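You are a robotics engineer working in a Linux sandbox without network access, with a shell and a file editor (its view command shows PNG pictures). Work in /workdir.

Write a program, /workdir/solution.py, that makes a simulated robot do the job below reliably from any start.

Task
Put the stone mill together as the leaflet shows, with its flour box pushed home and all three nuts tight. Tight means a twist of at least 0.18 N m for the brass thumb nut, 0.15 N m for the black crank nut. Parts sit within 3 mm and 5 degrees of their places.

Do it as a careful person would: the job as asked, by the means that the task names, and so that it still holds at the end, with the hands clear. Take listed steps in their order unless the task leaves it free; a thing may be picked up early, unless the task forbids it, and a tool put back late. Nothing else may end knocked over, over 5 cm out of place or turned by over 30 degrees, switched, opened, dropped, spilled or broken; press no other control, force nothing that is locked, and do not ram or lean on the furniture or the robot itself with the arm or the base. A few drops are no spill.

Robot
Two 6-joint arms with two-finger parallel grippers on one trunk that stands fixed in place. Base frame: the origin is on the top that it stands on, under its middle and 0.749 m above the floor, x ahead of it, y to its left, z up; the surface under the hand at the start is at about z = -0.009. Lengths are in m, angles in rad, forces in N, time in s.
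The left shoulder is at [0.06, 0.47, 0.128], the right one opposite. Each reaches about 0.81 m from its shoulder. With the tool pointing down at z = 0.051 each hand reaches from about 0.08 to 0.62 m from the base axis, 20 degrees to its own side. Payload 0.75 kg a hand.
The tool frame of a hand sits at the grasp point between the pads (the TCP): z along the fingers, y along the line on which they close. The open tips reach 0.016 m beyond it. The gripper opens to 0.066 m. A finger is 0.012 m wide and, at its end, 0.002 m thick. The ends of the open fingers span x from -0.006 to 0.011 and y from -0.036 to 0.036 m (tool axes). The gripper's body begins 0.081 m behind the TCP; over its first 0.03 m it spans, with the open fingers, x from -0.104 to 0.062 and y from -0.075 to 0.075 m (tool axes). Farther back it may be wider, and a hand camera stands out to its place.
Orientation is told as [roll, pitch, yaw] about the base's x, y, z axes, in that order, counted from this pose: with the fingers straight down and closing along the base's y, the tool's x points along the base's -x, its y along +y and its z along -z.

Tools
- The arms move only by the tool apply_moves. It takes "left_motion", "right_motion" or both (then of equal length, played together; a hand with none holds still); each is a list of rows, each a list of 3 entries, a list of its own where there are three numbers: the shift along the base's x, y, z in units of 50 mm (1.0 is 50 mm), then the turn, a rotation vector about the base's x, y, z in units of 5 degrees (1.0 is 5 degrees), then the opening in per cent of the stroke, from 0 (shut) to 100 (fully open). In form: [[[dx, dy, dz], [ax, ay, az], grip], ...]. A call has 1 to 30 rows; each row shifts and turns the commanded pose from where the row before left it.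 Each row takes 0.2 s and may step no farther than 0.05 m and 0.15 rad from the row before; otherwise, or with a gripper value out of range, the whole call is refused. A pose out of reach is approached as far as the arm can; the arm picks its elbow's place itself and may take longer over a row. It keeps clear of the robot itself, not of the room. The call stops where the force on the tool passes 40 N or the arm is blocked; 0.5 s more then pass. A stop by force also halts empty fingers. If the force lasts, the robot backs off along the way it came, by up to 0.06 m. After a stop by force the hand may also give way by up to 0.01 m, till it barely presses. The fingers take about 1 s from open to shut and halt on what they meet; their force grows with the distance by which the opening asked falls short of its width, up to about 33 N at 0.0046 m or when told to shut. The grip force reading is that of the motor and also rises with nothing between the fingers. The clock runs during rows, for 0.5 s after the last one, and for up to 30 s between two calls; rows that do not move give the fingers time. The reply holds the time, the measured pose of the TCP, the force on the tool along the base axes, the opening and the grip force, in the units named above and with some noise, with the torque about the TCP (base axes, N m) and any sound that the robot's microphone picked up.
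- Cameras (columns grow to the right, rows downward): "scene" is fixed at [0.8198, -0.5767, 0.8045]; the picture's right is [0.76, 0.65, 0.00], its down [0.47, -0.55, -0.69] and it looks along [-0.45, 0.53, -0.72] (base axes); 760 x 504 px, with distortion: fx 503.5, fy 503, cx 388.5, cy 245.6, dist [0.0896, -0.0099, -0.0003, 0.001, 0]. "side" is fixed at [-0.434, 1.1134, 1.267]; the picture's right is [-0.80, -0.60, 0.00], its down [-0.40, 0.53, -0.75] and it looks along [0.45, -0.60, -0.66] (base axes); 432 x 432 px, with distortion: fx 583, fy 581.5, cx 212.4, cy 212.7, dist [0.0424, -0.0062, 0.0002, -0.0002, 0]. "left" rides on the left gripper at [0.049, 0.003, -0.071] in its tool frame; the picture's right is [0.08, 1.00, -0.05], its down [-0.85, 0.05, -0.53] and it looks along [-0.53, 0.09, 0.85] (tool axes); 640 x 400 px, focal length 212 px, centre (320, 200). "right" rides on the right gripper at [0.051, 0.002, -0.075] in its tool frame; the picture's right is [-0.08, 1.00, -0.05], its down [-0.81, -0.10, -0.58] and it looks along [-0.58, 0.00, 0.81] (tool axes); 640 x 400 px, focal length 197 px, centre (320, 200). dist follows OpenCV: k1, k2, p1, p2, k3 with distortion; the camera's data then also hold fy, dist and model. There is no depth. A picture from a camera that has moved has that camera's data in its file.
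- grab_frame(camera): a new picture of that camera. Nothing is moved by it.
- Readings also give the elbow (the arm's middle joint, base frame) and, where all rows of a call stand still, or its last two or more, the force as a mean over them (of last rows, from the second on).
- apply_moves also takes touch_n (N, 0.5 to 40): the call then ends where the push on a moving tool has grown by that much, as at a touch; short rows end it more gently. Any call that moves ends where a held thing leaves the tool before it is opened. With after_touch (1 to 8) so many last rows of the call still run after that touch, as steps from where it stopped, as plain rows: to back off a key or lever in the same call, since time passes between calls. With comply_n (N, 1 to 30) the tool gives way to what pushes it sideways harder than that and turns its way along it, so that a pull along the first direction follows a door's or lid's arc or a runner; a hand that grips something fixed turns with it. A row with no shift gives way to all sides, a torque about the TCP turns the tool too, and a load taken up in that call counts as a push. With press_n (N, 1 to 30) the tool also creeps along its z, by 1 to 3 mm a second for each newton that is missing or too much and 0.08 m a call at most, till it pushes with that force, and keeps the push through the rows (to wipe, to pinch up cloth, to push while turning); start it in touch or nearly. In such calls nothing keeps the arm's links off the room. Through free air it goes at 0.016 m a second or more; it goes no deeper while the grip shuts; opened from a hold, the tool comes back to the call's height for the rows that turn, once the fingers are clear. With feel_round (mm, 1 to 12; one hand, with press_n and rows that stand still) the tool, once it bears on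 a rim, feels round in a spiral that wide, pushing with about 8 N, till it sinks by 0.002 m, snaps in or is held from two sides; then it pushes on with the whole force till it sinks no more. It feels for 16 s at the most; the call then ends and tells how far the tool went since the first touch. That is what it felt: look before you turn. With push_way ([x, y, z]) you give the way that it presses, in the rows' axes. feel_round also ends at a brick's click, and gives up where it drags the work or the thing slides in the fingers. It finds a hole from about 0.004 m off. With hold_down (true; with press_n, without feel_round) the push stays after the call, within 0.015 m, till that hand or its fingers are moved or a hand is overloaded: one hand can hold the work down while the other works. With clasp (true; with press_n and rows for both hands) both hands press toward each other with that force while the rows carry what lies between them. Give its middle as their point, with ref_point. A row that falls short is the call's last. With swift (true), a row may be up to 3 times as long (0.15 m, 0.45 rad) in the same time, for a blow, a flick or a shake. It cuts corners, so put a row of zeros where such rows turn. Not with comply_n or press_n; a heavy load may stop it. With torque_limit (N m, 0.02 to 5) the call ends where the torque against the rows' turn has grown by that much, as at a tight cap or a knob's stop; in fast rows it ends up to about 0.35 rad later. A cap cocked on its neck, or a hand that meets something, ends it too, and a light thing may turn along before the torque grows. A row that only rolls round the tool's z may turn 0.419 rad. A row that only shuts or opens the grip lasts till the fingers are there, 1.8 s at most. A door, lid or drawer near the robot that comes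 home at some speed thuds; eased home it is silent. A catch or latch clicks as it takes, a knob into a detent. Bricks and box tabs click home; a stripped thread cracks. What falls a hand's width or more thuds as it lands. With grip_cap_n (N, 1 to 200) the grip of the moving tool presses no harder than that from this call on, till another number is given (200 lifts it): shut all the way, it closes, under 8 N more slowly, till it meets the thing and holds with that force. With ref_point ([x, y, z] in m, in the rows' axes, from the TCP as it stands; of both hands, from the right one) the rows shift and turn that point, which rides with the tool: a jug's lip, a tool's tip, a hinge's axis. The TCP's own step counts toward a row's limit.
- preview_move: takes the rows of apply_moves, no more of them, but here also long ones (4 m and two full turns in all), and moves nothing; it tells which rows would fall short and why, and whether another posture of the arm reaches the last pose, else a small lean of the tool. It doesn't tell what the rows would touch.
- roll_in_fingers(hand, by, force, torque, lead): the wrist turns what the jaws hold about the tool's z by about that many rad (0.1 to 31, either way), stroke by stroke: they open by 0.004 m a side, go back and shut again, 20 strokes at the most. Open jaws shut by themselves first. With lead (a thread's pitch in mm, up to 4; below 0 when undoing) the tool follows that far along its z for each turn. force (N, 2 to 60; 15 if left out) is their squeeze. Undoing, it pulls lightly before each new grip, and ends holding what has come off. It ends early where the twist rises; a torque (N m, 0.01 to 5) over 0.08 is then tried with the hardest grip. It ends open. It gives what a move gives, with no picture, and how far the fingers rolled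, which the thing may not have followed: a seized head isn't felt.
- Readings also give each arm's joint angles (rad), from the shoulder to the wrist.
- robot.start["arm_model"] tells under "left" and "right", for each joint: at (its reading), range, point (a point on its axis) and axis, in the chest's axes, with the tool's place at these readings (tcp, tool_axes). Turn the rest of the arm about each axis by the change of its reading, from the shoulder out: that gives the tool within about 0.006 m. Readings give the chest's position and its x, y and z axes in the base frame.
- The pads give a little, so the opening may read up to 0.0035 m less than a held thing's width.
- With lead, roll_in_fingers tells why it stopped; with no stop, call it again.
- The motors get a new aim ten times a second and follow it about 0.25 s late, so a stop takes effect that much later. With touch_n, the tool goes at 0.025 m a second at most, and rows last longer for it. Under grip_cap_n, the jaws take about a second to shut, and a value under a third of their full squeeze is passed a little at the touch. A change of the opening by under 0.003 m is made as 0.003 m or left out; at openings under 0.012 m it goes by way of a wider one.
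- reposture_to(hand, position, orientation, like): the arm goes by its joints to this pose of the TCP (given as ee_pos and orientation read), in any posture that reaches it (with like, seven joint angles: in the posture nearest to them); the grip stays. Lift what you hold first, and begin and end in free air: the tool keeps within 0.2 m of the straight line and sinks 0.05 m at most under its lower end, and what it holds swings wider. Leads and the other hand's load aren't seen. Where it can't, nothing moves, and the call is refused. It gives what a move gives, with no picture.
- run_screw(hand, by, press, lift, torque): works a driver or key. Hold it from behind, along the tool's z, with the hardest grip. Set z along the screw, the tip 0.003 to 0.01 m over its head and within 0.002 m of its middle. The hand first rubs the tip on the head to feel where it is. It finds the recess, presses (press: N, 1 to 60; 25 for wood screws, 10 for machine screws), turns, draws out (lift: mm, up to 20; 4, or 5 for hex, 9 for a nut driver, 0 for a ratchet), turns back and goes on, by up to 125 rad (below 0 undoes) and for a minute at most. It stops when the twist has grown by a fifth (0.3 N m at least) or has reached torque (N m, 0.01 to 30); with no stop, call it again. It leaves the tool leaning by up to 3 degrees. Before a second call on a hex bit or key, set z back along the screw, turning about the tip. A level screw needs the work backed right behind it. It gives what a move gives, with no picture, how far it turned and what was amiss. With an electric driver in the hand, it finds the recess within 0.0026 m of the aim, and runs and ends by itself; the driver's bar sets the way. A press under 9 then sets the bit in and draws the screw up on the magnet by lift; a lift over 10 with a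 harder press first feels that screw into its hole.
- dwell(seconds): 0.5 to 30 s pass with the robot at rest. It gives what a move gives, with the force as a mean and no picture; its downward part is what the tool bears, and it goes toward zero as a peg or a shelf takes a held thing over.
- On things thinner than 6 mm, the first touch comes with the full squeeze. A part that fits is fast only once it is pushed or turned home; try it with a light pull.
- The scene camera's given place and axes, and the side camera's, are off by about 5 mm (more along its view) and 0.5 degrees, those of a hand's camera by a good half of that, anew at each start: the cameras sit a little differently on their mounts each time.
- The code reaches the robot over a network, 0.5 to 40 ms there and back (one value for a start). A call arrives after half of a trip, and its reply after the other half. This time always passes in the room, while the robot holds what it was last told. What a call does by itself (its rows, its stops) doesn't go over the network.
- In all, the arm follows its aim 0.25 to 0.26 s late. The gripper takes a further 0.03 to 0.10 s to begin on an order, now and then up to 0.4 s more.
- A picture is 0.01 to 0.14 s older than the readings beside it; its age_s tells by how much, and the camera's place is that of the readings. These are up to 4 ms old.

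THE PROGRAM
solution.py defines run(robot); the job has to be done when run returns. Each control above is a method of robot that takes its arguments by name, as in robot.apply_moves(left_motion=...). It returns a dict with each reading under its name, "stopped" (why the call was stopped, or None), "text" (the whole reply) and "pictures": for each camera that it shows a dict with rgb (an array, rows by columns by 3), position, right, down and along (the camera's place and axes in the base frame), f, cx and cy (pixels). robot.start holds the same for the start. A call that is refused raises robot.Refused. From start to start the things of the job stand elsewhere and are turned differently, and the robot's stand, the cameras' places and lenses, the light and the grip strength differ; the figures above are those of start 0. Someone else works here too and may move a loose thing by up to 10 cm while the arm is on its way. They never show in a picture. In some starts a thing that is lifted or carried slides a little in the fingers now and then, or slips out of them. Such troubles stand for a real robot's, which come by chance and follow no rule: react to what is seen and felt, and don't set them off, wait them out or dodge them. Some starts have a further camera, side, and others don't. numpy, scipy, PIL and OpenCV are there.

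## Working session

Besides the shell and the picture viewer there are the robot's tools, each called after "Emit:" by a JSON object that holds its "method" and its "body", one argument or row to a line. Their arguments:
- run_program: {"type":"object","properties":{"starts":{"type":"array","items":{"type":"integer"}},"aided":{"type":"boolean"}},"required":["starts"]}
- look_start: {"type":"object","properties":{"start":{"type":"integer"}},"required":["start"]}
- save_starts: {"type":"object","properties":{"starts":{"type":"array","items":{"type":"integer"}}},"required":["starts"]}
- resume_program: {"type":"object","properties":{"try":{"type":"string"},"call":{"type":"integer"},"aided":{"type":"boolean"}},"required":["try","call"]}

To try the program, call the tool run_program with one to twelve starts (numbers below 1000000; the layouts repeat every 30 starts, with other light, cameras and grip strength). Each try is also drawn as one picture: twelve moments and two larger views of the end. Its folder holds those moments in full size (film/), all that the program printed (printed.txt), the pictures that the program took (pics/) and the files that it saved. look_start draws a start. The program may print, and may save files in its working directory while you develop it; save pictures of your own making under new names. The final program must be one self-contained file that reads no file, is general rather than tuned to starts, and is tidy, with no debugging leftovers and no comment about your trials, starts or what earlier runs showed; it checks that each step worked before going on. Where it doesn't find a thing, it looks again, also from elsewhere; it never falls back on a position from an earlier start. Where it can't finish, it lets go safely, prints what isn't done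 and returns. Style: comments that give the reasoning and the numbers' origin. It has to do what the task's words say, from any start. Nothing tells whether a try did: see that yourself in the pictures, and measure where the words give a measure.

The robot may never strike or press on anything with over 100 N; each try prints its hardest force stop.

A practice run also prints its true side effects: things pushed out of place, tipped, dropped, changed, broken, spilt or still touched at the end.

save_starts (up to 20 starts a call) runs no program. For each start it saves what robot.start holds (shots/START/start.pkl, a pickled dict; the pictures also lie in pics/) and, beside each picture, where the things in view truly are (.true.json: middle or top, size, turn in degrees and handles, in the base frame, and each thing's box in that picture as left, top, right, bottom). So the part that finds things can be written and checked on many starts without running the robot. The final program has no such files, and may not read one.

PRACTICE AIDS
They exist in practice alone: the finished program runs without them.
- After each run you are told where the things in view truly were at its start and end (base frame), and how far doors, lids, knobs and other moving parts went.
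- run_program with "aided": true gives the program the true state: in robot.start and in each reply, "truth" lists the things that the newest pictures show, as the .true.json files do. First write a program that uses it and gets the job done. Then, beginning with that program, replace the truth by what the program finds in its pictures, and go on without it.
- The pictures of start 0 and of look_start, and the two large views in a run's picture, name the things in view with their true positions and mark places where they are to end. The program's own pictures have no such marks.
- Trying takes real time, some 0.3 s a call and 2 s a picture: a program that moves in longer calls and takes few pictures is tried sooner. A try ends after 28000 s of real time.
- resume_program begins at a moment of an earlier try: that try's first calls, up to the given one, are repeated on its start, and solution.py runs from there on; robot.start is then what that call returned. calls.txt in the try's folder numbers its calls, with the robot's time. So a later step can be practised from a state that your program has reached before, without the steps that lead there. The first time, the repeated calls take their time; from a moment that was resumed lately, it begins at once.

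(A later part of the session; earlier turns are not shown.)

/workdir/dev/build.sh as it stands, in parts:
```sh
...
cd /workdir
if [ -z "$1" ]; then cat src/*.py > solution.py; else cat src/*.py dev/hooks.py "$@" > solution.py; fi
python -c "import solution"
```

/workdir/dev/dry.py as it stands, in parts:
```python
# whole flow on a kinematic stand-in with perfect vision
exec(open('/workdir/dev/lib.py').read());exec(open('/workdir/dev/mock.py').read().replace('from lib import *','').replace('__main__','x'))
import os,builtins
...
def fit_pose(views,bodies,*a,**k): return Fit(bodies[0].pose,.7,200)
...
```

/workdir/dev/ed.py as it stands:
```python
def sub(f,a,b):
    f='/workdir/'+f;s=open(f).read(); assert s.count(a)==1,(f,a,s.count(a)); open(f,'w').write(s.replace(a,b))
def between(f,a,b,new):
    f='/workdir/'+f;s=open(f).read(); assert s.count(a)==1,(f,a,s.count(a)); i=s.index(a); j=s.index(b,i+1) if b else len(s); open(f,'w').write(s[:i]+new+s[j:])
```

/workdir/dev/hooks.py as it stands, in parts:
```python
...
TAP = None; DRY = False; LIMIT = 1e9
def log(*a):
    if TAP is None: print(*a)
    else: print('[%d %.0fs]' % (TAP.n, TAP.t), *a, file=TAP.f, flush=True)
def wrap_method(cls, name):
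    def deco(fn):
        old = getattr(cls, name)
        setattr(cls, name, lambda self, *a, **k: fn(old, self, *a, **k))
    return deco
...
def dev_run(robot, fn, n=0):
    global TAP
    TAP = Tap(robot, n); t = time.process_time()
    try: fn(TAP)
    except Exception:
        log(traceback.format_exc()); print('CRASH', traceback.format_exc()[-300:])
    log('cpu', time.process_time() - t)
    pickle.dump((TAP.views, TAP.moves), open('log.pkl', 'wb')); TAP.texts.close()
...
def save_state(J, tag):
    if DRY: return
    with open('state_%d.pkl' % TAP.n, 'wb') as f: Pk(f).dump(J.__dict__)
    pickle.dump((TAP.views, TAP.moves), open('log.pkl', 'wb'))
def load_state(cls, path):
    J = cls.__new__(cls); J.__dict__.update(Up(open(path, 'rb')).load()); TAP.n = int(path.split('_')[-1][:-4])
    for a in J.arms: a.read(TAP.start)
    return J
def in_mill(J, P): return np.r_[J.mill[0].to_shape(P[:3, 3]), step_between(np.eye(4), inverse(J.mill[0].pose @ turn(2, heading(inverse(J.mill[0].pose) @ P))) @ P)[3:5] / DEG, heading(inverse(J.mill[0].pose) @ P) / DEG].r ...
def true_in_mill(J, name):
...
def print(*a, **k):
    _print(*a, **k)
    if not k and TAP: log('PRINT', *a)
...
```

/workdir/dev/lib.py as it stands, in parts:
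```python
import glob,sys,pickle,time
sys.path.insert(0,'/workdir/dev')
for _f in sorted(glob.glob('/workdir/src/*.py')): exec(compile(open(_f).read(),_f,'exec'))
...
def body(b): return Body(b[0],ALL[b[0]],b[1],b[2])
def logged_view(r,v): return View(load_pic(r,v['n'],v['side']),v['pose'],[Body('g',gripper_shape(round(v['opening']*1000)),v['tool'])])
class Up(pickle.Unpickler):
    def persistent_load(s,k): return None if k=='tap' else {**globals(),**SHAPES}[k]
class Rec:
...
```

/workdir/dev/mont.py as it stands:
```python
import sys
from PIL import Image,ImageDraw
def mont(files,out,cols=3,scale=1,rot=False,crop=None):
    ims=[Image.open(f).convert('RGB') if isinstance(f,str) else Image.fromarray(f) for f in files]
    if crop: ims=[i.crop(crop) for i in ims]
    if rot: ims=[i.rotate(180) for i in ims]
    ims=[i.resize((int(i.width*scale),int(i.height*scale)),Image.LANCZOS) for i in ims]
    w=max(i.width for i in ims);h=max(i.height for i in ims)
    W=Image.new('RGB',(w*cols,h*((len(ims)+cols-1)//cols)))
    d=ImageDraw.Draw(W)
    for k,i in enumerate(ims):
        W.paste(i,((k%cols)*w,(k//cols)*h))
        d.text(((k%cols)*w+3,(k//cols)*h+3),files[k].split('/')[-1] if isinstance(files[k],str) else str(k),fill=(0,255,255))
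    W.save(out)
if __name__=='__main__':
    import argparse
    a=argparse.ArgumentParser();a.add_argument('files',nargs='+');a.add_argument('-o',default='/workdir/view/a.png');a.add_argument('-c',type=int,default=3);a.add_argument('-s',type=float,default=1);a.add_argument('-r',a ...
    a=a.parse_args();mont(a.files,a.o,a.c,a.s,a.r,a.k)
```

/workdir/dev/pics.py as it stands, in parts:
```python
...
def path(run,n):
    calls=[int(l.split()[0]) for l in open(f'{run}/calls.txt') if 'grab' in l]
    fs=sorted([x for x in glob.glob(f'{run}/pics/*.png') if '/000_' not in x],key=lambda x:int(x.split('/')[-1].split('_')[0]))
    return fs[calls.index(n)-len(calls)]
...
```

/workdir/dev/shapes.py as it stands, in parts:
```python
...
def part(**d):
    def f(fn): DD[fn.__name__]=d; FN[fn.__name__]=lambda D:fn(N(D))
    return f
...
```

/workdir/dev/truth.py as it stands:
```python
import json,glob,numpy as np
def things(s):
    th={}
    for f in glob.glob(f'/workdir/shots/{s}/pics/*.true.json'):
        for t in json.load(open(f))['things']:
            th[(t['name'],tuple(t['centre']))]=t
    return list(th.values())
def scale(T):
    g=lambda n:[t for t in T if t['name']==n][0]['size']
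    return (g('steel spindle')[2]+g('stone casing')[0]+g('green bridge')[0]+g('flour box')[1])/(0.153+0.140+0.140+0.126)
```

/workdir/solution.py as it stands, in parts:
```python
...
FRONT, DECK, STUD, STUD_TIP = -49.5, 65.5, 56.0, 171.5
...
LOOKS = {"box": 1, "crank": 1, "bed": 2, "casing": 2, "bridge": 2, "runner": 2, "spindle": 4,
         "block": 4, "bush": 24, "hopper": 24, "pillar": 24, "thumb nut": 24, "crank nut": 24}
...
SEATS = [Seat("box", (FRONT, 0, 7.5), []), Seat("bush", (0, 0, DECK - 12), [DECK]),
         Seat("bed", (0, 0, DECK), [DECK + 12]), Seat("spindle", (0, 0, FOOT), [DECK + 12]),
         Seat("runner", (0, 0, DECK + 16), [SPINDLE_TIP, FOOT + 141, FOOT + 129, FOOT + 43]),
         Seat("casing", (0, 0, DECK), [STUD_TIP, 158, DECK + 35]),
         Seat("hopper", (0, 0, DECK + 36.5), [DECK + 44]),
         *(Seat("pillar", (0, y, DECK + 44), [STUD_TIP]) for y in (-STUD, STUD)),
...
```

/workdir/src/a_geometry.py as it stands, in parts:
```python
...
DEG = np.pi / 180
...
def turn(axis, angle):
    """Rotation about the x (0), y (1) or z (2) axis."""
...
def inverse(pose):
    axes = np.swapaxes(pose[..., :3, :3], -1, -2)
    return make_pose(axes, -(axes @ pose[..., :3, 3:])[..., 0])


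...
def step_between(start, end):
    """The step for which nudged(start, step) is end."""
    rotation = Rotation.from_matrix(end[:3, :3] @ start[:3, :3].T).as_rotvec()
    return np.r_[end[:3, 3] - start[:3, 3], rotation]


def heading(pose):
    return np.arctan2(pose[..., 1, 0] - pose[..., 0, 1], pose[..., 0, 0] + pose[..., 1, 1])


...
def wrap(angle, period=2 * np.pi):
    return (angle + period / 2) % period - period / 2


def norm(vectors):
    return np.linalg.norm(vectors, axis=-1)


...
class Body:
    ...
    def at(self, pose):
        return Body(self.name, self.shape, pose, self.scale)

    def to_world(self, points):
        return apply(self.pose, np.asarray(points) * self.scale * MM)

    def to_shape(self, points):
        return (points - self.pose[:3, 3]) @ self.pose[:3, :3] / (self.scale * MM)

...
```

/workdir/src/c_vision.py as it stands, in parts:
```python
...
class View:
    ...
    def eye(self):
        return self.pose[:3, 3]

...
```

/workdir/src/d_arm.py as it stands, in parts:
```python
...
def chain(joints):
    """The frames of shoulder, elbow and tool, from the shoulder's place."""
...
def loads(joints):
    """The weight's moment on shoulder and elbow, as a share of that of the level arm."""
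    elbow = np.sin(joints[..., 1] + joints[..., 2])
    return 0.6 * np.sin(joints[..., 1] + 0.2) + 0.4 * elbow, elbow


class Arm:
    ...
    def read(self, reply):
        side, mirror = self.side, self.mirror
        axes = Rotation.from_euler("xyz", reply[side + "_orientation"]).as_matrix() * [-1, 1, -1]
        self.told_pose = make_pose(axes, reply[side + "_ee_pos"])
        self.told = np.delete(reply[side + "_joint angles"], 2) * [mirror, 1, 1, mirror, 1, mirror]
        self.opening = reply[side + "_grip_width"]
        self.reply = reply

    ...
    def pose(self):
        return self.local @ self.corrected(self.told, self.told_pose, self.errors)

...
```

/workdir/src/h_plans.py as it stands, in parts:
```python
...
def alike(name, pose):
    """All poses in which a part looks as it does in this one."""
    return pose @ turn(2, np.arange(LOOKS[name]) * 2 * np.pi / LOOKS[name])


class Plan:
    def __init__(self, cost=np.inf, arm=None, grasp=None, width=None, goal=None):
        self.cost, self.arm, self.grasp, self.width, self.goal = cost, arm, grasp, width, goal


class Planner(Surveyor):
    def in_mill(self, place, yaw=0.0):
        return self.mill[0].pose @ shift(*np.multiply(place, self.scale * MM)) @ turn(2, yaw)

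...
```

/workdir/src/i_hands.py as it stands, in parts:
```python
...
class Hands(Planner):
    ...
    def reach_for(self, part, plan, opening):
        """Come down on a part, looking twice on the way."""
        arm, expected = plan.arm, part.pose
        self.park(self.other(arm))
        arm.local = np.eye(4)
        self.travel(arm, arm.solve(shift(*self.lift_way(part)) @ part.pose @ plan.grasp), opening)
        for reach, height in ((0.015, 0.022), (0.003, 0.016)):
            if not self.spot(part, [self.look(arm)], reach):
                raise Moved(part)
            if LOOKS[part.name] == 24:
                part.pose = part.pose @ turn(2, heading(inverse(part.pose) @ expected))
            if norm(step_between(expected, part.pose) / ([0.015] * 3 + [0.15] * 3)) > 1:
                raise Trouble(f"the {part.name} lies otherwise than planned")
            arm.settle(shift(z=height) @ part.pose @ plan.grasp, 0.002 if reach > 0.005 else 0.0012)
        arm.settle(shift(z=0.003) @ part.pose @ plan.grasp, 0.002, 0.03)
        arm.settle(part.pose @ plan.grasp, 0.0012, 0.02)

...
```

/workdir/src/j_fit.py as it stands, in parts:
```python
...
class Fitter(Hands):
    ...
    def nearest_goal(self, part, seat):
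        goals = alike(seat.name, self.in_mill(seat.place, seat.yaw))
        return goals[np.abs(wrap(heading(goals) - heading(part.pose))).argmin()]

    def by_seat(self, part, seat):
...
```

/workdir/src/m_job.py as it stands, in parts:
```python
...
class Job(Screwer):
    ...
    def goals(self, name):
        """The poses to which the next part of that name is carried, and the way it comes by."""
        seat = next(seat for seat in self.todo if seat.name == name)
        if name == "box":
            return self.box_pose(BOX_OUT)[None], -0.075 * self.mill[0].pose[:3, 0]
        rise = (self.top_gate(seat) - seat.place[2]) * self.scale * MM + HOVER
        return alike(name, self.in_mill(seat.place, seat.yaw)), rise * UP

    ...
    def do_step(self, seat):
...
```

Emit:
{"method": "resume_program", "body": {
  "try": "023_start122",
  "call": 147,
  "aided": true
}}

```text
start 122: the program ran to its end; ended at 433 s after 50 calls; force stops 0; side effects: none; picture: runs/024_start122/film.png
truly, at the start (base frame, m): flour box middle [0.402, 0.196, 0.015], turned 17.0 degrees; brass bush middle [0.299, 0.053, 0.008], turned -144.0 degrees; grey bed stone middle [0.141, -0.046, 0.004], turned 80.0 degrees; steel spindle middle [0.453, -0.29, 0.072], turned -166.0 degrees; beige runner stone middle [0.246, -0.031, 0.005], turned 67.0 degrees; stone casing middle [0.198, 0.24, 0.017], turned -132.0 degrees; wooden hopper middle [0.506, -0.138, 0.017], turned -69.0 degrees; black pillar middle [0.444, 0.09, 0.017], turned 168.0 degrees; black pillar middle [0.36, 0.308, 0.017], turned 130.0 degrees; green bridge middle [0.293, -0.322, 0.001], turned 30.0 degrees; orange crank middle [0.152, -0.608, 0.021], turned 78.0 degrees; brass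 thumb nut middle [0.43, -0.468, 0.003], turned 170.0 degrees; brass thumb nut middle [0.239, -0.155, 0.003], turned 10.0 degrees; black crank nut middle [0.246, -0.493, 0.005], turned 174.0 degrees; spindle block middle [0.453, -0.29, 0.009], turned -104.0 degrees; leaflet middle [0.609, 0.192, 0.123], turned -90.0 degrees
truly, at the end (base frame, m): flour box middle [0.453, 0.264, 0.015], turned 18.0 degrees; brass bush middle [0.299, 0.053, 0.008], turned -144.0 degrees; grey bed stone middle [0.265, -0.419, 0.004], turned 76.0 degrees; steel spindle middle [0.453, -0.29, 0.072], turned -166.0 degrees; beige runner stone middle [0.246, -0.031, 0.005], turned 67.0 degrees; stone casing middle [0.198, 0.24, 0.017], turned -132.0 degrees; wooden hopper middle [0.506, -0.138, 0.017], turned -69.0 degrees; black pillar middle [0.444, 0.09, 0.017], turned 168.0 degrees; black pillar middle [0.36, 0.308, 0.017], turned 130.0 degrees; green bridge middle [0.293, -0.322, 0.001], turned 30.0 degrees; orange crank middle [0.152, -0.608, 0.021], turned 78.0 degrees; brass thumb nut middle [0.43, -0.468, 0.003], turned 170.0 degrees; brass thumb nut middle [0.193, -0.315, 0.003], turned 132.0 degrees; black crank nut middle [0.246, -0.493, 0.005], turned 174.0 degrees; leaflet middle [0.609, 0.192, 0.123], turned -90.0 degrees; spindle block middle [0.453, -0.29, 0.009], turned -104.0 degrees
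At the box: the bed lies otherwise than planned.
At the box: the box isn't where it was.
CRASH line 1470, in find
    self.survey(wanted, views, times, least)
    ~~~~~~~~~~~^^^^^^^^^^^^^^^^^^^^^^^^^^^^^
  File "solution.py", line 1496, in survey
    trial, gains = View(self.robot.start["pictures"][arm.side]), []
                        ~~~~~~~~~~~~~~~~~~~~~~~~~~~~^^^^^^^^^^
KeyError: 'left'
```

```bash
cd /workdir; for s in 120 146; do echo "== $s"; awk '/===== runner/{p=1} p' runs/023_start$s/out.log | grep -E "REACH|PRINT|spot" | cut -c1-130 | head -12; done; grep -E "REACH bed|spot bed" runs/023_start137/out.log | head -8 | cut -c1-130; grep -h -B2 "lies otherwise" runs/023_*/out.log | grep spot | grep -v -E "runner|bed" | cut -c1-130
```

```text
== 120
[505 974s] REACH runner left cost 5.2 tilt -50 w 60 [112.   -36.    -9.89] -> [376.02  64.1   74.37]
[509 984s]   spot runner sup 0.74 n 327 [  1.5   0.4   0.9   0.3   0.  161.9] z 0.9 
[509 984s] PRINT At the runner: the runner lies otherwise than planned.
[516 999s] REACH runner left cost 4.9 tilt -60 w 60 [113.53 -35.56  -9.02] -> [376.02  64.1   74.37]
[519 1005s]   spot runner sup 0.68 n 301 [  -0.2   -0.1    0.    -0.6   -0.1 -178.7] z 0.9 
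[519 1005s] PRINT At the runner: the runner lies otherwise than planned.
[528 1024s] REACH runner left cost 4.9 tilt -60 w 60 [113.32 -35.71  -9.02] -> [376.02  64.1   74.37]
[532 1034s]   spot runner sup 0.67 n 301 [  0.3   0.2  -0.1   0.4   0.2 179.7] z 0.7 
[532 1034s] PRINT At the runner: the runner lies otherwise than planned.
[541 1053s] REACH runner left cost 4.9 tilt -60 w 60 [113.6  -35.54  -9.16] -> [376.02  64.1   74.37]
[545 1064s]   spot runner sup 0.67 n 302 [  -0.2   -0.1    0.1   -0.3   -0.4 -179.9] z 0.8 
[545 1064s] PRINT At the runner: the runner lies otherwise than planned.
== 146
[457 828s] REACH runner left cost 4.5 tilt 40 w 60 [149.   254.    -5.97] -> [394.01 117.54  77.93]
[460 836s]   spot runner sup 0.77 n 269 [ -0.4   1.   -0.   -0.   -0.  122.9] z -0.0 
[460 836s] PRINT At the runner: the runner lies otherwise than planned.
[468 852s] REACH runner left cost 5.2 tilt -60 w 60 [148.65 255.02  -5.99] -> [394.01 117.54  77.93]
[472 864s]   spot runner sup 0.74 n 322 [  0.3   0.6  -0.1   0.1  -0.  179.7] z -0.1 
[472 864s] PRINT At the runner: the runner lies otherwise than planned.
[479 880s] REACH runner left cost 5.2 tilt -60 w 60 [148.93 255.6   -6.09] -> [394.01 117.54  77.93]
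[483 892s]   spot runner sup 0.73 n 316 [  -0.1   -0.3   -0.3   -0.3    0.1 -179.6] z -0.4 
[483 892s] PRINT At the runner: the runner lies otherwise than planned.
[490 908s] REACH runner left cost 5.2 tilt -60 w 60 [148.84 255.31  -6.39] -> [394.01 117.54  77.93]
[494 920s]   spot runner sup 0.75 n 315 [ -0.1   0.3   0.1   0.4  -0.1 179.8] z -0.3 
[494 920s] PRINT At the runner: the runner lies otherwise than planned.
[146 343s] REACH bed left cost 3.6 tilt 0 w 56 [173.   219.    -5.11] -> [190.   315.    -5.11]
[149 380s]   spot bed sup 0.56 n 284 [  0.8  -1.1  -0.5   0.1  -0.  126.1] z -0.5 
[149 380s] REACH bed left cost 3.6 tilt 0 w 56 [173.77 217.87  -5.6 ] -> [190.   315.    -5.11]
[153 393s]   spot bed sup 0.58 n 281 [   0.2    0.2    0.4   -0.2    0.3 -179.9] z -0.1 
[153 393s] REACH bed left cost 3.6 tilt 0 w 56 [174.01 218.11  -5.24] -> [190.   315.    -5.11]
[156 400s]   spot bed sup 0.59 n 288 [  -0.1    0.1    0.    -0.2    0.6 -179.7] z -0.1 
[156 400s] REACH bed left cost 3.6 tilt 0 w 56 [173.91 218.18  -5.23] -> [190.   315.    -5.11]
[159 407s]   spot bed sup 0.58 n 284 [  0.    0.    0.1   0.3  -0.8 179.7] z -0.0 
[463 908s]   spot spindle sup 0.78 n 211 [ 0.2  1.2 -0.1  0.5 -0.3 57.2] z 4.0 
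[395 746s]   spot box sup 0.37 n 609 [-16.2  -6.2   0.   -0.    0.    3.2] z 0.0 
[402 757s]   spot box sup 0.50 n 531 [-1.2 -0.3  5.   0.1  0.3 -0.7] z 15.5 
[542 990s]   spot spindle sup 0.66 n 172 [ 2.1  1.2 -0.7  0.1 -0.1 32.2] z 3.2 
[455 880s]   spot bush sup 0.73 n 71 [  2.3   1.8  -0.3   0.   -0.  -10.4] z 10.2 
[287 639s]   spot spindle sup 0.62 n 202 [ 1.9  2.3 -0.7  0.3 -0.4 31.1] z 3.1 
[293 645s]   spot spindle sup 0.62 n 270 [-0.3 -0.2  0.1  0.5 -0.   5.9] z 3.3 
[354 652s]   spot box sup 0.33 n 385 [-12.2  13.6  -0.   -0.   -0.    1.2] z -0.0 
[663 1167s]   spot spindle sup 0.62 n 208 [ 2.2  0.1 -0.9 -0.7 -0.4 33.1] z 2.9 
```

```bash
cd /workdir; cat > /tmp/e.py <<'E'
import sys; sys.path.insert(0,'/workdir/dev')
from ed import *
sub('dev/hooks.py',"    for a in J.arms: a.read(TAP.start)\n","    for a in J.arms: a.read(TAP.start)\n    TAP.start = pickle.load(open('/workdir/shots/%d/start.pkl' % (int(path.split('start')[1].split('/')[0]) % 30), 'rb'))\n")
sub('dev/lib.py',"return None if k=='tap' else {","return None if k=='tap' else SEATS[k] if isinstance(k,int) else {")
sub('src/i_hands.py','''            if LOOKS[part.name] == 24:
                part.pose = part.pose @ turn(2, heading(inverse(part.pose) @ expected))
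''','''            part.pose = most_like(expected, alike(part.name, part.pose))
''')
sub('src/i_hands.py',"[0.015] * 3 + [0.15] * 3","[0.015] * 3 + [0.2] * 3")
sub('src/h_plans.py','''class Plan:''','''def most_like(pose, poses):
    return poses[np.sum(poses[:, :3, :3] * pose[:3, :3], (1, 2)).argmax()]


class Plan:''')
sub('src/j_fit.py','''        goals = alike(seat.name, self.in_mill(seat.place, seat.yaw))
        return goals[np.abs(wrap(heading(goals) - heading(part.pose))).argmin()]
''','''        return most_like(part.pose, alike(seat.name, self.in_mill(seat.place, seat.yaw)))
''')
E
python /tmp/e.py; cat > dev/x_box.py <<'E'
@wrap_method(Drawer, 'slide')
def _(old, s, *a): save_state(s, 'slide'); return old(s, *a)
def main(tap):
    J = load_state(Job, '/workdir/runs/023_start122/state_147.pkl')
    J.do_step(J.todo[0]); J.todo.pop(0); save_state(J, 'end')
def run(robot): dev_run(robot, main)
E
dev/build.sh dev/x_box.py
```

```text
(no output)
```

Emit:
{"method": "resume_program", "body": {
  "try": "023_start122",
  "call": 147,
  "aided": true
}}

```text
start 122: the program ran to its end; ended at 1439 s after 680 calls; force stops 0; side effects: mill drawer is still touched; picture: runs/025_start122/film.png
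truly, at the start (base frame, m): flour box middle [0.402, 0.196, 0.015], turned 17.0 degrees; brass bush middle [0.299, 0.053, 0.008], turned -144.0 degrees; grey bed stone middle [0.141, -0.046, 0.004], turned 80.0 degrees; steel spindle middle [0.453, -0.29, 0.072], turned -166.0 degrees; beige runner stone middle [0.246, -0.031, 0.005], turned 67.0 degrees; stone casing middle [0.198, 0.24, 0.017], turned -132.0 degrees; wooden hopper middle [0.506, -0.138, 0.017], turned -69.0 degrees; black pillar middle [0.444, 0.09, 0.017], turned 168.0 degrees; black pillar middle [0.36, 0.308, 0.017], turned 130.0 degrees; green bridge middle [0.293, -0.322, 0.001], turned 30.0 degrees; orange crank middle [0.152, -0.608, 0.021], turned 78.0 degrees; brass thumb nut middle [0.43, -0.468, 0.003], turned 170.0 degrees; brass thumb nut middle [0.239, -0.155, 0.003], turned 10.0 degrees; black crank nut middle [0.246, -0.493, 0.005], turned 174.0 degrees; spindle block middle [0.453, -0.29, 0.009], turned -104.0 degrees; leaflet middle [0.609, 0.192, 0.123], turned -90.0 degrees
truly, at the end (base frame, m): flour box middle [0.228, -0.118, 0.023], turned -88.0 degrees; brass bush middle [0.299, 0.053, 0.008], turned -144.0 degrees; grey bed stone middle [0.264, -0.418, 0.004], turned 76.0 degrees; steel spindle middle [0.453, -0.29, 0.072], turned -166.0 degrees; beige runner stone middle [0.237, 0.032, 0.005], turned 27.0 degrees; stone casing middle [0.198, 0.24, 0.017], turned -132.0 degrees; wooden hopper middle [0.506, -0.138, 0.017], turned -69.0 degrees; black pillar middle [0.444, 0.09, 0.017], turned 168.0 degrees; black pillar middle [0.36, 0.308, 0.017], turned 130.0 degrees; green bridge middle [0.293, -0.322, 0.001], turned 30.0 degrees; orange crank middle [0.152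, -0.608, 0.021], turned 78.0 degrees; brass thumb nut middle [0.43, -0.468, 0.003], turned 170.0 degrees; brass thumb nut middle [0.193, -0.316, 0.003], turned 130.0 degrees; black crank nut middle [0.246, -0.493, 0.005], turned 174.0 degrees; spindle block middle [0.453, -0.29, 0.009], turned -104.0 degrees
At the box: the box isn't where it was.
At the box: the box doesn't go in.
At the box: the box doesn't go in.
At the box: the box doesn't go in.
At the box: the box doesn't go in.
At the box: the box doesn't go in.
At the box: the box doesn't go in.
At the box: the box doesn't go in.
CRASH    ~~^^^^^^^^^^^^^^^^^^^^
  File "solution.py", line 2569, in _
    log('=====', seat.name); old(s, seat)
                             ~~~^^^^^^^^^
  File "solution.py", line 2358, in do_step
    raise Stuck(f"the {seat.name} has failed eight times")
<run_path>.Stuck: the box has failed eight times
```

```bash
cd /workdir; ls runs/025_start122 | tr '\n' ' '; awk '/STATE slide/{p=1} /go in/{if(p)exit} p' runs/025_start122/out.log | grep -v anchor | cut -c1-110 | head -70; grep -E "SLIDE|REACH" runs/025_start122/out.log | cut -c1-120
```

```text
calls.txt film film.png log.pkl out.log ov pics printed.txt solution.py state_147.pkl state_231.pkl state_262.pkl state_319.pkl state_351.pkl state_408.pkl state_440.pkl state_497.pkl state_529.pkl state_586.pkl state_618.pkl state_676.pkl state_708.pkl state_765.pkl state_797.pkl texts.log [231 484s] STATE slide cpu 32 ['448772']
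[232 487s]     to [-136.8    8.3] err [-3.3 -0.1  0.5  0.1  0.2 -0. ] F [-5.  8.  1.]
[233 490s]     to [-131.3    8.3] err [-8.4 -1.3  1.7  0.1  0.6 -0. ] F [-9. 18. -2.]
[234 491s]     to [-144.3    8.6] err [ 4.4 -0.1  0.5 -0.2 -0.3  0.3] F [  9. -26.  -3.]
[235 491s]   hold sup 0.62 n 480 [ 0.2 -0.2  0.1  0.4  0.3 -0.2] w 11.7
[236 494s]     to [-130.8    8.6] err [-8.5 -0.6  1.4  0.1  0.7  0.1] F [-8. 19. -0.]
[237 495s]     to [-143.8    7.7] err [ 4.2  0.2  1.1 -0.4 -0.3  0.1] F [  9. -28.  -4.]
[238 495s]   hold sup 0.63 n 466 [ 0.  -0.3 -0.1  0.5  0.1  0.2] w 11.7
[239 499s]     to [-130.8    7.7] err [-8.8 -0.5  1.7  0.1  0.6 -0.2] F [-7. 10.  2.]
[240 500s]     to [-143.8    8.9] err [ 4.1  0.6 -0.2 -0.2 -0.2 -0.3] F [  9. -28.  -4.]
[241 500s]   hold sup 0.62 n 463 [-0.2 -0.   0.1  0.2 -0.3  0.3] w 11.7
[242 504s]     to [-130.5    8.9] err [-9.  -0.5  0.2  0.1  0.6 -0.7] F [-10.  23.  -1.]
[243 504s]     to [-143.5    8.1] err [ 3.6  0.7 -1.2 -0.  -0.4  0.1] F [ 3. -7.  6.]
[244 504s]   hold sup 0.60 n 478 [-0.3  0.5  0.3 -0.9 -0.6 -0. ] w 11.7
[245 508s]     to [-130.2    8.1] err [-9.2 -0.1  0.6  0.4  0.8 -0.2] F [-11.  25.  -1.]
[246 509s]     to [-143.2    7.8] err [ 4.  -1.2  0.2 -0.5 -0.4  0.1] F [ 10. -28.  -2.]
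[247 509s]   hold sup 0.62 n 475 [-0.1 -0.   0.   0.  -0.1  0.1] w 11.7
[248 513s]     to [-130.2    7.8] err [-8.9 -1.2  1.8 -0.2  0.4 -0.7] F [-10.  21.  -2.]
[249 514s]     to [-143.2    9.3] err [ 4.2  0.9 -0.9  0.2 -0.6 -0.2] F [ 4. -8.  5.]
[250 514s]   hold sup 0.62 n 463 [-0.2 -0.3 -0.1  0.5 -0.5 -0. ] w 11.7
[251 518s]     to [-130.3    9.3] err [-9.  -0.3  0.2 -0.   0.6 -0.3] F [-9. 21. -2.]
[252 518s]     to [-143.3    7.3] err [ 3.7  0.5  0.3  0.1 -0.4 -0. ] F [  7. -24.  -0.]
[253 518s]   hold sup 0.63 n 476 [-0.2  0.1  0.2 -0.3 -0.4 -0.2] w 11.7
[254 522s]     to [-129.9    7.3] err [-9.4 -0.7  0.9 -0.   0.7 -0.2] F [-6.  8.  3.]
[255 523s]     to [-142.9    8.7] err [ 4.2 -1.3 -0.2 -0.4 -0.3 -0.3] F [  9. -31.  -4.]
[256 523s]   hold sup 0.60 n 460 [-0.1 -0.  -0.1  0.1 -0.   0.2] w 11.7
[257 527s]     to [-129.9    8.7] err [-9.  -1.9  1.2 -0.2  0.5 -0.4] F [-10.  20.  -3.]
[258 528s]     to [-142.9    8.8] err [ 3.8  2.4  0.9  0.  -0.1 -0.1] F [-3. 21. -2.]
[259 528s]   hold sup 0.61 n 461 [-0.3 -0.4  0.2  0.6 -0.6 -0.2] w 11.7
[260 531s]     to [-130.1    8.8] err [-8.8 -0.6 -0.1 -0.   0.7  0.3] F [-11.  22.  -2.]
[261 532s]     to [-143.1    7.1] err [ 4.  -1.5  0.7 -0.6 -0.2  0.2] F [  9. -30.  -3.]
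[262 532s]   hold sup 0.62 n 479 [-0.1  0.2  0.3 -0.4 -0.2 -0. ] w 11.7
[262 532s]  SLIDE False [-138.6   -0.9    7.6   -0.8   -0.6    0.3]
[262 532s] STATE slide cpu 39 ['448772']
[263 536s]     to [-147.6    8.3] err [ 8.6  1.3  1.3 -0.1 -0.7  0.1] F [-1. 20. -6.]
[264 537s]     to [-134.6    8.6] err [-4.4  1.5  0.9  0.2  0.1 -0.2] F [-9. 27. -1.]
[265 537s]   hold sup 0.60 n 458 [-0.5 -0.3 -0.   0.4 -0.8  0.1] w 11.7
[266 541s]     to [-148.4    8.6] err [ 9.   1.2 -0.4  0.  -0.6  0.1] F [2. 6. 0.]
[267 542s]     to [-135.4    7.7] err [-4.   0.3  0.5 -0.1  0.1 -0.3] F [-7. 17. -1.]
[268 542s]   hold sup 0.61 n 478 [-0.4  0.3  0.5 -0.4 -0.6  0.1] w 11.7
[269 545s]     to [-148.1    7.7] err [ 9.   1.1  0.3 -0.  -0.7 -0.1] F [-1. 19. -4.]
[270 546s]     to [-135.1    8.9] err [-4.   0.2 -0.7 -0.  -0.1 -0.4] F [-8. 23. -3.]
[271 546s]   hold sup 0.61 n 456 [-0.3  0.  -0.2 -0.1 -0.5  0.1] w 11.7
[272 550s]     to [-148.2    8.9] err [ 8.9  1.  -0.2 -0.1 -0.8 -0.4] F [ 2. 11. -2.]
[273 551s]     to [-135.2    8.1] err [-4.3  1.5  0.7  0.3  0.3 -0.3] F [-8. 27. -1.]
[274 551s]   hold sup 0.60 n 472 [-0.3  0.2  0.3 -0.3 -0.6 -0.1] w 11.7
[275 555s]     to [-148.4    8.1] err [ 8.9  1.1 -0.3 -0.3 -0.6  0.1] F [ 2.  6. -1.]
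[276 556s]     to [-135.4    7.8] err [-4.  -1.4 -0.1 -0.3  0.1 -0.3] F [-5. 10. -1.]
[277 556s]   hold sup 0.62 n 474 [ 0.   0.2 -0.1 -0.4 -0.  -0.2] w 11.7
[278 559s]     to [-148.4    7.8] err [ 8.9  1.4 -0.4  0.  -1.  -0.3] F [  8. -22.  -6.]
[279 560s]     to [-135.4    9.3] err [ 0.8  0.3  0.6  0.2 -0.   0.1] F [-6. 25. -2.]
[280 560s]   hold sup 0.63 n 431 [-0.2 -0.6  0.1  1.  -0.2  0.2] w 11.7
[281 564s]     to [-144.5    9.3] err [10.4  1.7 -0.3 -0.1 -0.9 -0. ] F [  8. -12.  -8.]
[282 565s]     to [-131.5    7.3] err [-2.8  1.6  2.1  0.1  0.1 -0.3] F [-9. 27. -2.]
[283 565s]   hold sup 0.64 n 404 [ 0.1 -0.2  0.1  0.4  0.3  0.1] w 11.7
[284 568s]     to [-143.4    7.3] err [ 8.9  2.   0.   0.  -0.8 -0.3] F [ 12. -30.  -4.]
[285 569s]     to [-130.4    8.7] err [-3.8 -0.5  0.3  0.   0.  -0.5] F [-6. 14. -6.]
[286 569s]   hold sup 0.64 n 401 [ 0.1 -0.1  0.1  0.2  0.3  0.3] w 11.7
[287 573s]     to [-143.8    8.7] err [ 8.2  2.8 -0.4  0.2 -0.9 -1. ] F [  7. -12.  -7.]
[288 574s]     to [-130.8    8.8] err [-4.5  2.1 -0.5  0.4  0.4 -0.4] F [-9. 29. -2.]
[289 574s]   hold sup 0.63 n 436 [-0.   0.2 -0.2 -0.5 -0.2 -0.3] w 11.7
[290 578s]     to [-144.2    8.8] err [ 8.6  2.7 -1.6  0.2 -0.8  0. ] F [ 10. -24.  -6.]
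[291 579s]     to [-131.2    7.1] err [-4.5 -0.6  0.6 -0.   0.2 -0.4] F [-7. 21. -2.]
[292 579s]   hold sup 0.62 n 447 [ 0.1  0.5  0.2 -0.8  0.3  0.1] w 11.7
[292 579s]  SLIDE False [-135.1    0.2    7.4    0.2   -0.5   -0.3]
[147 342s] REACH bed right cost 3.8 tilt 10 w 56 [140.   -46.    -5.07] -> [ 260.   -420.     -5.07]
[165 374s] REACH thumb nut right cost 2.6 tilt 0 w 25 [ 236.   -157.     -5.07] -> [ 190.   -315.     -5.07]
[187 413s] REACH box left cost 3.1 tilt -20 w 12 [409.71 163.23  -5.07] -> [ 245.96 -117.7     2.17]
[211 448s] REACH box left cost 3.1 tilt -20 w 12 [461.7  231.83  -5.07] -> [ 245.96 -117.7     2.17]
[262 532s]  SLIDE False [-138.6   -0.9    7.6   -0.8   -0.6    0.3]
[292 579s]  SLIDE False [-135.1    0.2    7.4    0.2   -0.5   -0.3]
[300 598s] REACH box left cost 2.8 tilt -20 w 12 [232.01 395.19  -5.07] -> [ 245.96 -117.7     2.17]
[351 679s]  SLIDE False [-134.3   -1.     7.4   -0.1   -0.7    0.3]
[381 724s]  SLIDE False [-137.3    0.4    7.6    0.1   -0.8    0.5]
[389 743s] REACH box left cost 2.8 tilt -20 w 12 [232.01 430.19  -5.07] -> [ 245.96 -117.7     2.17]
[440 823s]  SLIDE False [-132.6   -1.2    7.4   -0.2   -0.6    0.4]
[470 868s]  SLIDE False [-134.6    0.6    6.4    0.2   -1.1   -0.7]
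[478 887s] REACH box left cost 2.8 tilt -20 w 12 [232.01 395.19  -5.07] -> [ 245.96 -117.7     2.17]
[529 968s]  SLIDE False [-135.3   -0.1    7.4   -0.8   -0.7   -0.2]
[559 1013s]  SLIDE False [-138.     0.5    7.6    0.    -0.6    0.6]
[567 1029s] REACH box left cost 2.8 tilt -20 w 12 [232.01 395.19  -5.07] -> [ 245.96 -117.7     2.17]
[618 1108s]  SLIDE False [-135.4   -0.6    7.3   -0.5   -1.     0.1]
[648 1153s]  SLIDE False [-138.1    1.1    8.5    0.    -0.1    0.1]
[656 1171s] REACH box left cost 2.8 tilt -20 w 12 [232.01 430.19  -5.07] -> [ 245.96 -117.7     2.17]
[708 1251s]  SLIDE False [-132.    -0.7    7.6   -0.7   -0.8    0.2]
[738 1297s]  SLIDE False [-134.9    0.2    6.7   -0.    -0.9   -0.4]
[746 1315s] REACH box left cost 2.8 tilt -20 w 12 [232.01 395.19  -5.07] -> [ 245.96 -117.7     2.17]
[797 1394s]  SLIDE False [-137.1   -0.1    7.9   -0.5   -0.4    0.6]
[827 1439s]  SLIDE False [-138.2    1.8    6.8    0.1   -1.    -0.2]
```

```bash
cd /workdir; cat > /tmp/q.py <<'E'
import sys; sys.path.insert(0,'/workdir/dev')
from lib import *
for r,lo,hi in (('025_start122',225,352),('023_start144',238,300)):
  r='/workdir/runs/'+r
  V,_=pickle.load(open(r+'/log.pkl','rb'));b=body(V[-1]['mill'][0]);print(r)
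  for v,w in zip(V,V[1:]):
    h=w['held'][v['side']]
    if not(lo<v['n']<hi and h and v['held'][v['side']]): continue
    W=logged_view(r,v);box=body(h);box=box.at(v['tool']@box.pose)
    if norm(box.middle-b.middle)>.2: continue
    f=fit_pose([W],[b],[.003]*3+[.008]*3,[box],(4,2.5,1.5,.8));g=fit_pose([W],[box],[.002]*3+[.03]*3,[b.at(f.pose)])
    B=b.at(f.pose);P=inverse(f.pose)@g.pose
    print(v['n'],'%.2f %.2f'%(f.support,g.support),'front',B.to_shape(g.pose[:3,3]).round(1),'nose',B.to_shape(box.at(g.pose).to_world([92,0,19.25])).round(1)-[FRONT,0,19.25],'rpy',(step_between(np.eye(4),P)[3:]/DEG).round(1))
E
python /tmp/q.py; for s in 122 140; do awk '/EASE runner False/{p=1;c=0} p&&c++<9' runs/023_start$s/out.log | grep -E "EASE|SEEN" | cut -c1-140; done;  for s in 123 137; do awk '/EASE bed False/{p=1;c=0} p&&c++<9' runs/023_start$s/out.log | grep -E "EASE|SEEN"| cut -c1-140; done
```

```text
/workdir/runs/025_start122
228 0.78 0.63 front [-159.1    4.3   32.9] nose [-17.6    4.4   33.05] rpy [ 0.4 -0.1  0.2]
230 0.81 0.62 front [-155.4    2.4    9.1] nose [-13.8    2.7    8.85] rpy [0.6 0.2 0.3]
235 0.75 0.62 front [-139.8   -0.7    8.8] nose [ 1.8  -0.1   8.55] rpy [0.1 0.2 0.4]
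238 0.76 0.63 front [-139.8    0.3    8.8] nose [ 1.8  -0.1   8.55] rpy [-0.2  0.2 -0.3]
241 0.75 0.63 front [-139.4    0.7    8.2] nose [ 2.   -0.2   8.55] rpy [-0.5 -0.2 -0.7]
244 0.77 0.60 front [-139.2   -0.9    6.5] nose [ 1.9  -0.2   8.55] rpy [-0.5 -1.3  0.4]
247 0.75 0.62 front [-139.2   -0.4    7.9] nose [ 2.2  -0.2   8.55] rpy [-0.5 -0.4  0. ]
250 0.78 0.62 front [-139.2    0.1    8.2] nose [ 2.2  -0.2   8.25] rpy [-0.4 -0.1 -0.3]
253 0.79 0.63 front [-138.9   -0.7    7.5] nose [ 2.3  -0.2   8.45] rpy [-0.3 -0.6  0.3]
256 0.75 0.59 front [-138.9    0.2    7.9] nose [ 2.5  -0.4   8.25] rpy [-0.5 -0.2 -0.5]
259 0.78 0.61 front [-139.1   -0.1    9.7] nose [2.6  0.   8.75] rpy [-0.5  0.6 -0.1]
262 0.80 0.62 front [-138.6   -0.9    7.5] nose [ 2.7  -0.    8.55] rpy [-0.8 -0.6  0.4]
265 0.80 0.61 front [-139.4    0.5    9.7] nose [2.2  0.1  8.85] rpy [-0.7  0.5 -0.4]
268 0.81 0.61 front [-139.    -0.1    7.8] nose [ 2.4  -0.2   8.35] rpy [-0.7 -0.3 -0.2]
271 0.82 0.62 front [-139.2    1.     8.6] nose [2.2  0.3  8.95] rpy [-0.4 -0.2 -0.5]
274 0.80 0.61 front [-139.4   -0.     8.2] nose [ 2.1  -0.1   8.15] rpy [-0.3  0.  -0.1]
277 0.81 0.62 front [-139.4   -0.1    7.8] nose [ 2.   -0.1   8.25] rpy [-0.3 -0.3 -0.1]
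280 0.81 0.63 front [-135.5   -0.3   10.1] nose [ 6.3  -0.9   8.75] rpy [ 0.1  0.8 -0.4]
283 0.75 0.64 front [-134.4    0.6    9.3] nose [ 7.2  -0.3   8.55] rpy [ 0.4  0.5 -0.5]
286 0.72 0.64 front [-134.8    2.2    8.9] nose [6.7  0.7  8.95] rpy [ 0.3  0.  -0.9]
289 0.75 0.64 front [-135.2   -0.2    8.7] nose [ 6.3  -0.2   8.45] rpy [0.2 0.2 0. ]
292 0.77 0.63 front [-135.1    0.2    7.4] nose [ 6.3  -0.4   8.35] rpy [ 0.2 -0.6 -0.3]
316 0.80 0.63 front [-159.4    4.9   32.8] nose [-17.8    4.5   32.45] rpy [ 0.4  0.2 -0.1]
318 0.79 0.65 front [-154.     1.    10.4] nose [-12.4    1.    10.25] rpy [0.2 0.1 0.1]
323 0.75 0.66 front [-140.7   -1.4    8.4] nose [ 0.9  -0.5   7.95] rpy [0.6 0.3 0.7]
326 0.71 0.61 front [-140.7   -0.4    8.3] nose [ 0.9  -0.2   8.25] rpy [0.6 0.  0.2]
329 0.69 0.62 front [-140.5    0.     8.3] nose [ 1.   -0.2   8.45] rpy [ 0.4 -0.1 -0. ]
332 0.71 0.63 front [-140.7    0.2    8.7] nose [ 0.8  -0.1   8.65] rpy [ 0.3  0.  -0.1]
336 0.72 0.67 front [-134.9   -1.8    8. ] nose [ 6.6  -0.6   8.25] rpy [ 0.3 -0.2  0.8]
339 0.72 0.67 front [-134.8    0.2    8.4] nose [ 6.7  -0.4   8.55] rpy [ 0.4 -0.1 -0.3]
342 0.69 0.65 front [-134.6   -1.6    9.1] nose [ 7.   -0.4   8.65] rpy [0.3 0.3 0.8]
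345 0.68 0.66 front [-134.4   -0.7    8.1] nose [ 6.9  -0.5   8.75] rpy [ 0.1 -0.4  0.1]
348 0.68 0.64 front [-134.5   -0.4    8.4] nose [ 7.   -0.4   8.75] rpy [ 0.1 -0.2  0.1]
351 0.69 0.66 front [-134.3   -1.     7.4] nose [ 6.9  -0.5   8.55] rpy [-0.  -0.7  0.3]
/workdir/runs/023_start144
240 0.83 0.73 front [-159.5    4.    30.2] nose [-17.8    2.4   29.15] rpy [ 0.6  0.7 -0.8]
242 0.84 0.72 front [-155.1    0.9   13.2] nose [-13.5    0.5   13.15] rpy [ 0.2  0.  -0.2]
251 0.74 0.69 front [-104.8   -0.5    9.1] nose [37.2  -0.4   6.25] rpy [0.3 1.8 0.1]
254 0.70 0.68 front [-105.4    2.1   10.2] nose [36.1  -0.1  10.05] rpy [-1.2  0.1 -1.7]
269 0.74 0.65 front [-109.9   -1.6    8.1] nose [31.6  -0.6   7.95] rpy [-0.8  0.   0.5]
272 0.71 0.66 front [-113.2    2.3    8.4] nose [28.1  -0.2   9.15] rpy [-1.3 -0.5 -1.8]
290 0.69 0.66 front [-116.4   -0.3    7.9] nose [24.8  -0.3   9.35] rpy [-1.1 -0.9 -0.3]
[663 1197s]  EASE runner False 58 [   0.1   -0.3   92.8   -0.1    0.2 -179.3] [([2.7, 1.2, 94.3], -179, 0)]
[673 1220s]  SEEN runner 2 0.71 [  0.8   0.7  81.4   0.1   0.1 179.6] [([2.7, 2.2, 82.9], -179, 0)]
[779 1355s]  EASE runner False 51 [-1.  -0.3 90.6 -0.1 -0.4 -1.6] [([-0.1, -1.0, 91.2], -181, 0)]
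[789 1375s]  SEEN runner 2 0.52 [-0.8 -1.4 81.6  0.7  0.1 -2.1] [([0.7, -1.7, 81.7], -181, 0)]
[525 963s]  EASE bed False 36 [-0.4 -0.7 71.5  0.2  0.   0. ] [([-3.3, -0.8, 72.3], -91, 1)]
[536 986s]  SEEN bed 2 0.64 [-0.2  0.6 65.3  1.1  0.2  0.2] [([-3.2, 0.2, 67.0], -91, 0)]
[271 610s]  EASE bed False 39 [-0.1 -0.7 70.7 -0.2  0.2 -0.1] [([2.5, 6.0, 70.9], -90, 0)]
[281 627s]  SEEN bed 2 0.59 [-0.3 -0.2 65.6  0.5 -0.4 -0.6] [([2.5, 6.0, 65.7], -90, 0)]
```

```bash
cd /workdir; cat > /tmp/q.py <<'E'
import sys; sys.path.insert(0,'/workdir/dev')
from lib import *
def jac(q):
    P=chain(q)[2];return np.array([step_between(P,chain(q+1e-5*e)[2])/1e-5 for e in np.eye(6)])
for s,side in (('025_start122','left'),('023_start122','right'),('023_start124','left'),('023_start132','left'),('023_start132','right'),('023_start140','left'),('023_start123','right')):
  V,M=pickle.load(open(f'runs/{s}/log.pkl','rb'))
  M=[m for m in M if m['side']==side and m['ok']]
  A=[];b=[];AT=[];bT=[]
  for m in M:
        P=np.linalg.inv(jac(m['q1']));L=loads(m['q1']);R=np.c_[-P*m['l1'],P[:,1]*L[0],P[:,1]*L[1],P[:,2]*L[1]]
        A.append(np.c_[R[:3],np.eye(3)]);b.append(m['F']);AT.append(R[3:]);bT.append(m['T'])
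  A=np.vstack(A);b=np.concatenate(b);w=np.ones(len(b))
  for _ in range(10):
        c=np.linalg.lstsq(A*w[:,None],b*w,rcond=None)[0];e=A@c-b;w=1/np.sqrt(1+(e/np.median(abs(e))/3)**2)
  print(s,side,len(M),c.round(1),'res %.2f of %.2f'%(np.median(abs(e))*1.48,np.median(abs(b))*1.48),'T',np.percentile(np.abs(bT),[50,90,99],axis=0).ravel())
E
python /tmp/q.py
```

```text
025_start122 left 426 [161.6 148.4 112.  -12.5 -47.7 -36.3  75.7  14.7  46.1   0.5  -0.7 155.4] res 3.68 of 8.44 T [0.33 0.2  0.1  0.52 0.39 0.25 0.64 0.46 0.41]
023_start122 right 525 [  38.8  109.5  186.3  -21.2    6.1   -8.4 -425.3  -78.3 -249.4    0.5    0.4 -827.2] res 2.91 of 7.25 T [0.24 0.2  0.05 0.38 0.34 0.15 0.8  0.48 0.3 ]
023_start124 left 650 [ 43.9 117.3 133.8   7.   -1.6   1.6 119.4  23.   71.4   0.4  -0.8 241.1] res 2.93 of 6.81 T [0.22 0.16 0.05 0.33 0.29 0.24 0.4  0.38 0.33]
023_start132 left 631 [ 41.2  94.4 143.9   3.1 -34.3   0.5   4.2   1.2   2.9   0.3  -0.5  13.7] res 3.99 of 6.96 T [0.26 0.2  0.06 0.39 0.35 0.22 0.43 0.44 0.37]
023_start132 right 172 [ 15.8 111.2 150.4   0.6  18.   -2.8 275.6  52.4 163.6   0.2   0.2 547.8] res 2.84 of 6.44 T [0.18 0.2  0.09 0.39 0.4  0.26 0.51 0.43 0.43]
023_start140 left 735 [ 25.9 116.7 153.6   9.8  52.4  -6.   -0.6   0.6   0.6   0.2  -0.3   5.4] res 2.68 of 4.74 T [0.28 0.17 0.06 0.42 0.35 0.22 0.64 0.45 0.33]
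023_start123 right 581 [ 24.2  98.4 115.6  19.5 -24.5  -6.9  -0.2   0.9   1.1   0.9   0.9   6.6] res 4.18 of 6.66 T [0.25 0.18 0.06 0.34 0.32 0.17 0.71 0.49 0.29]
```

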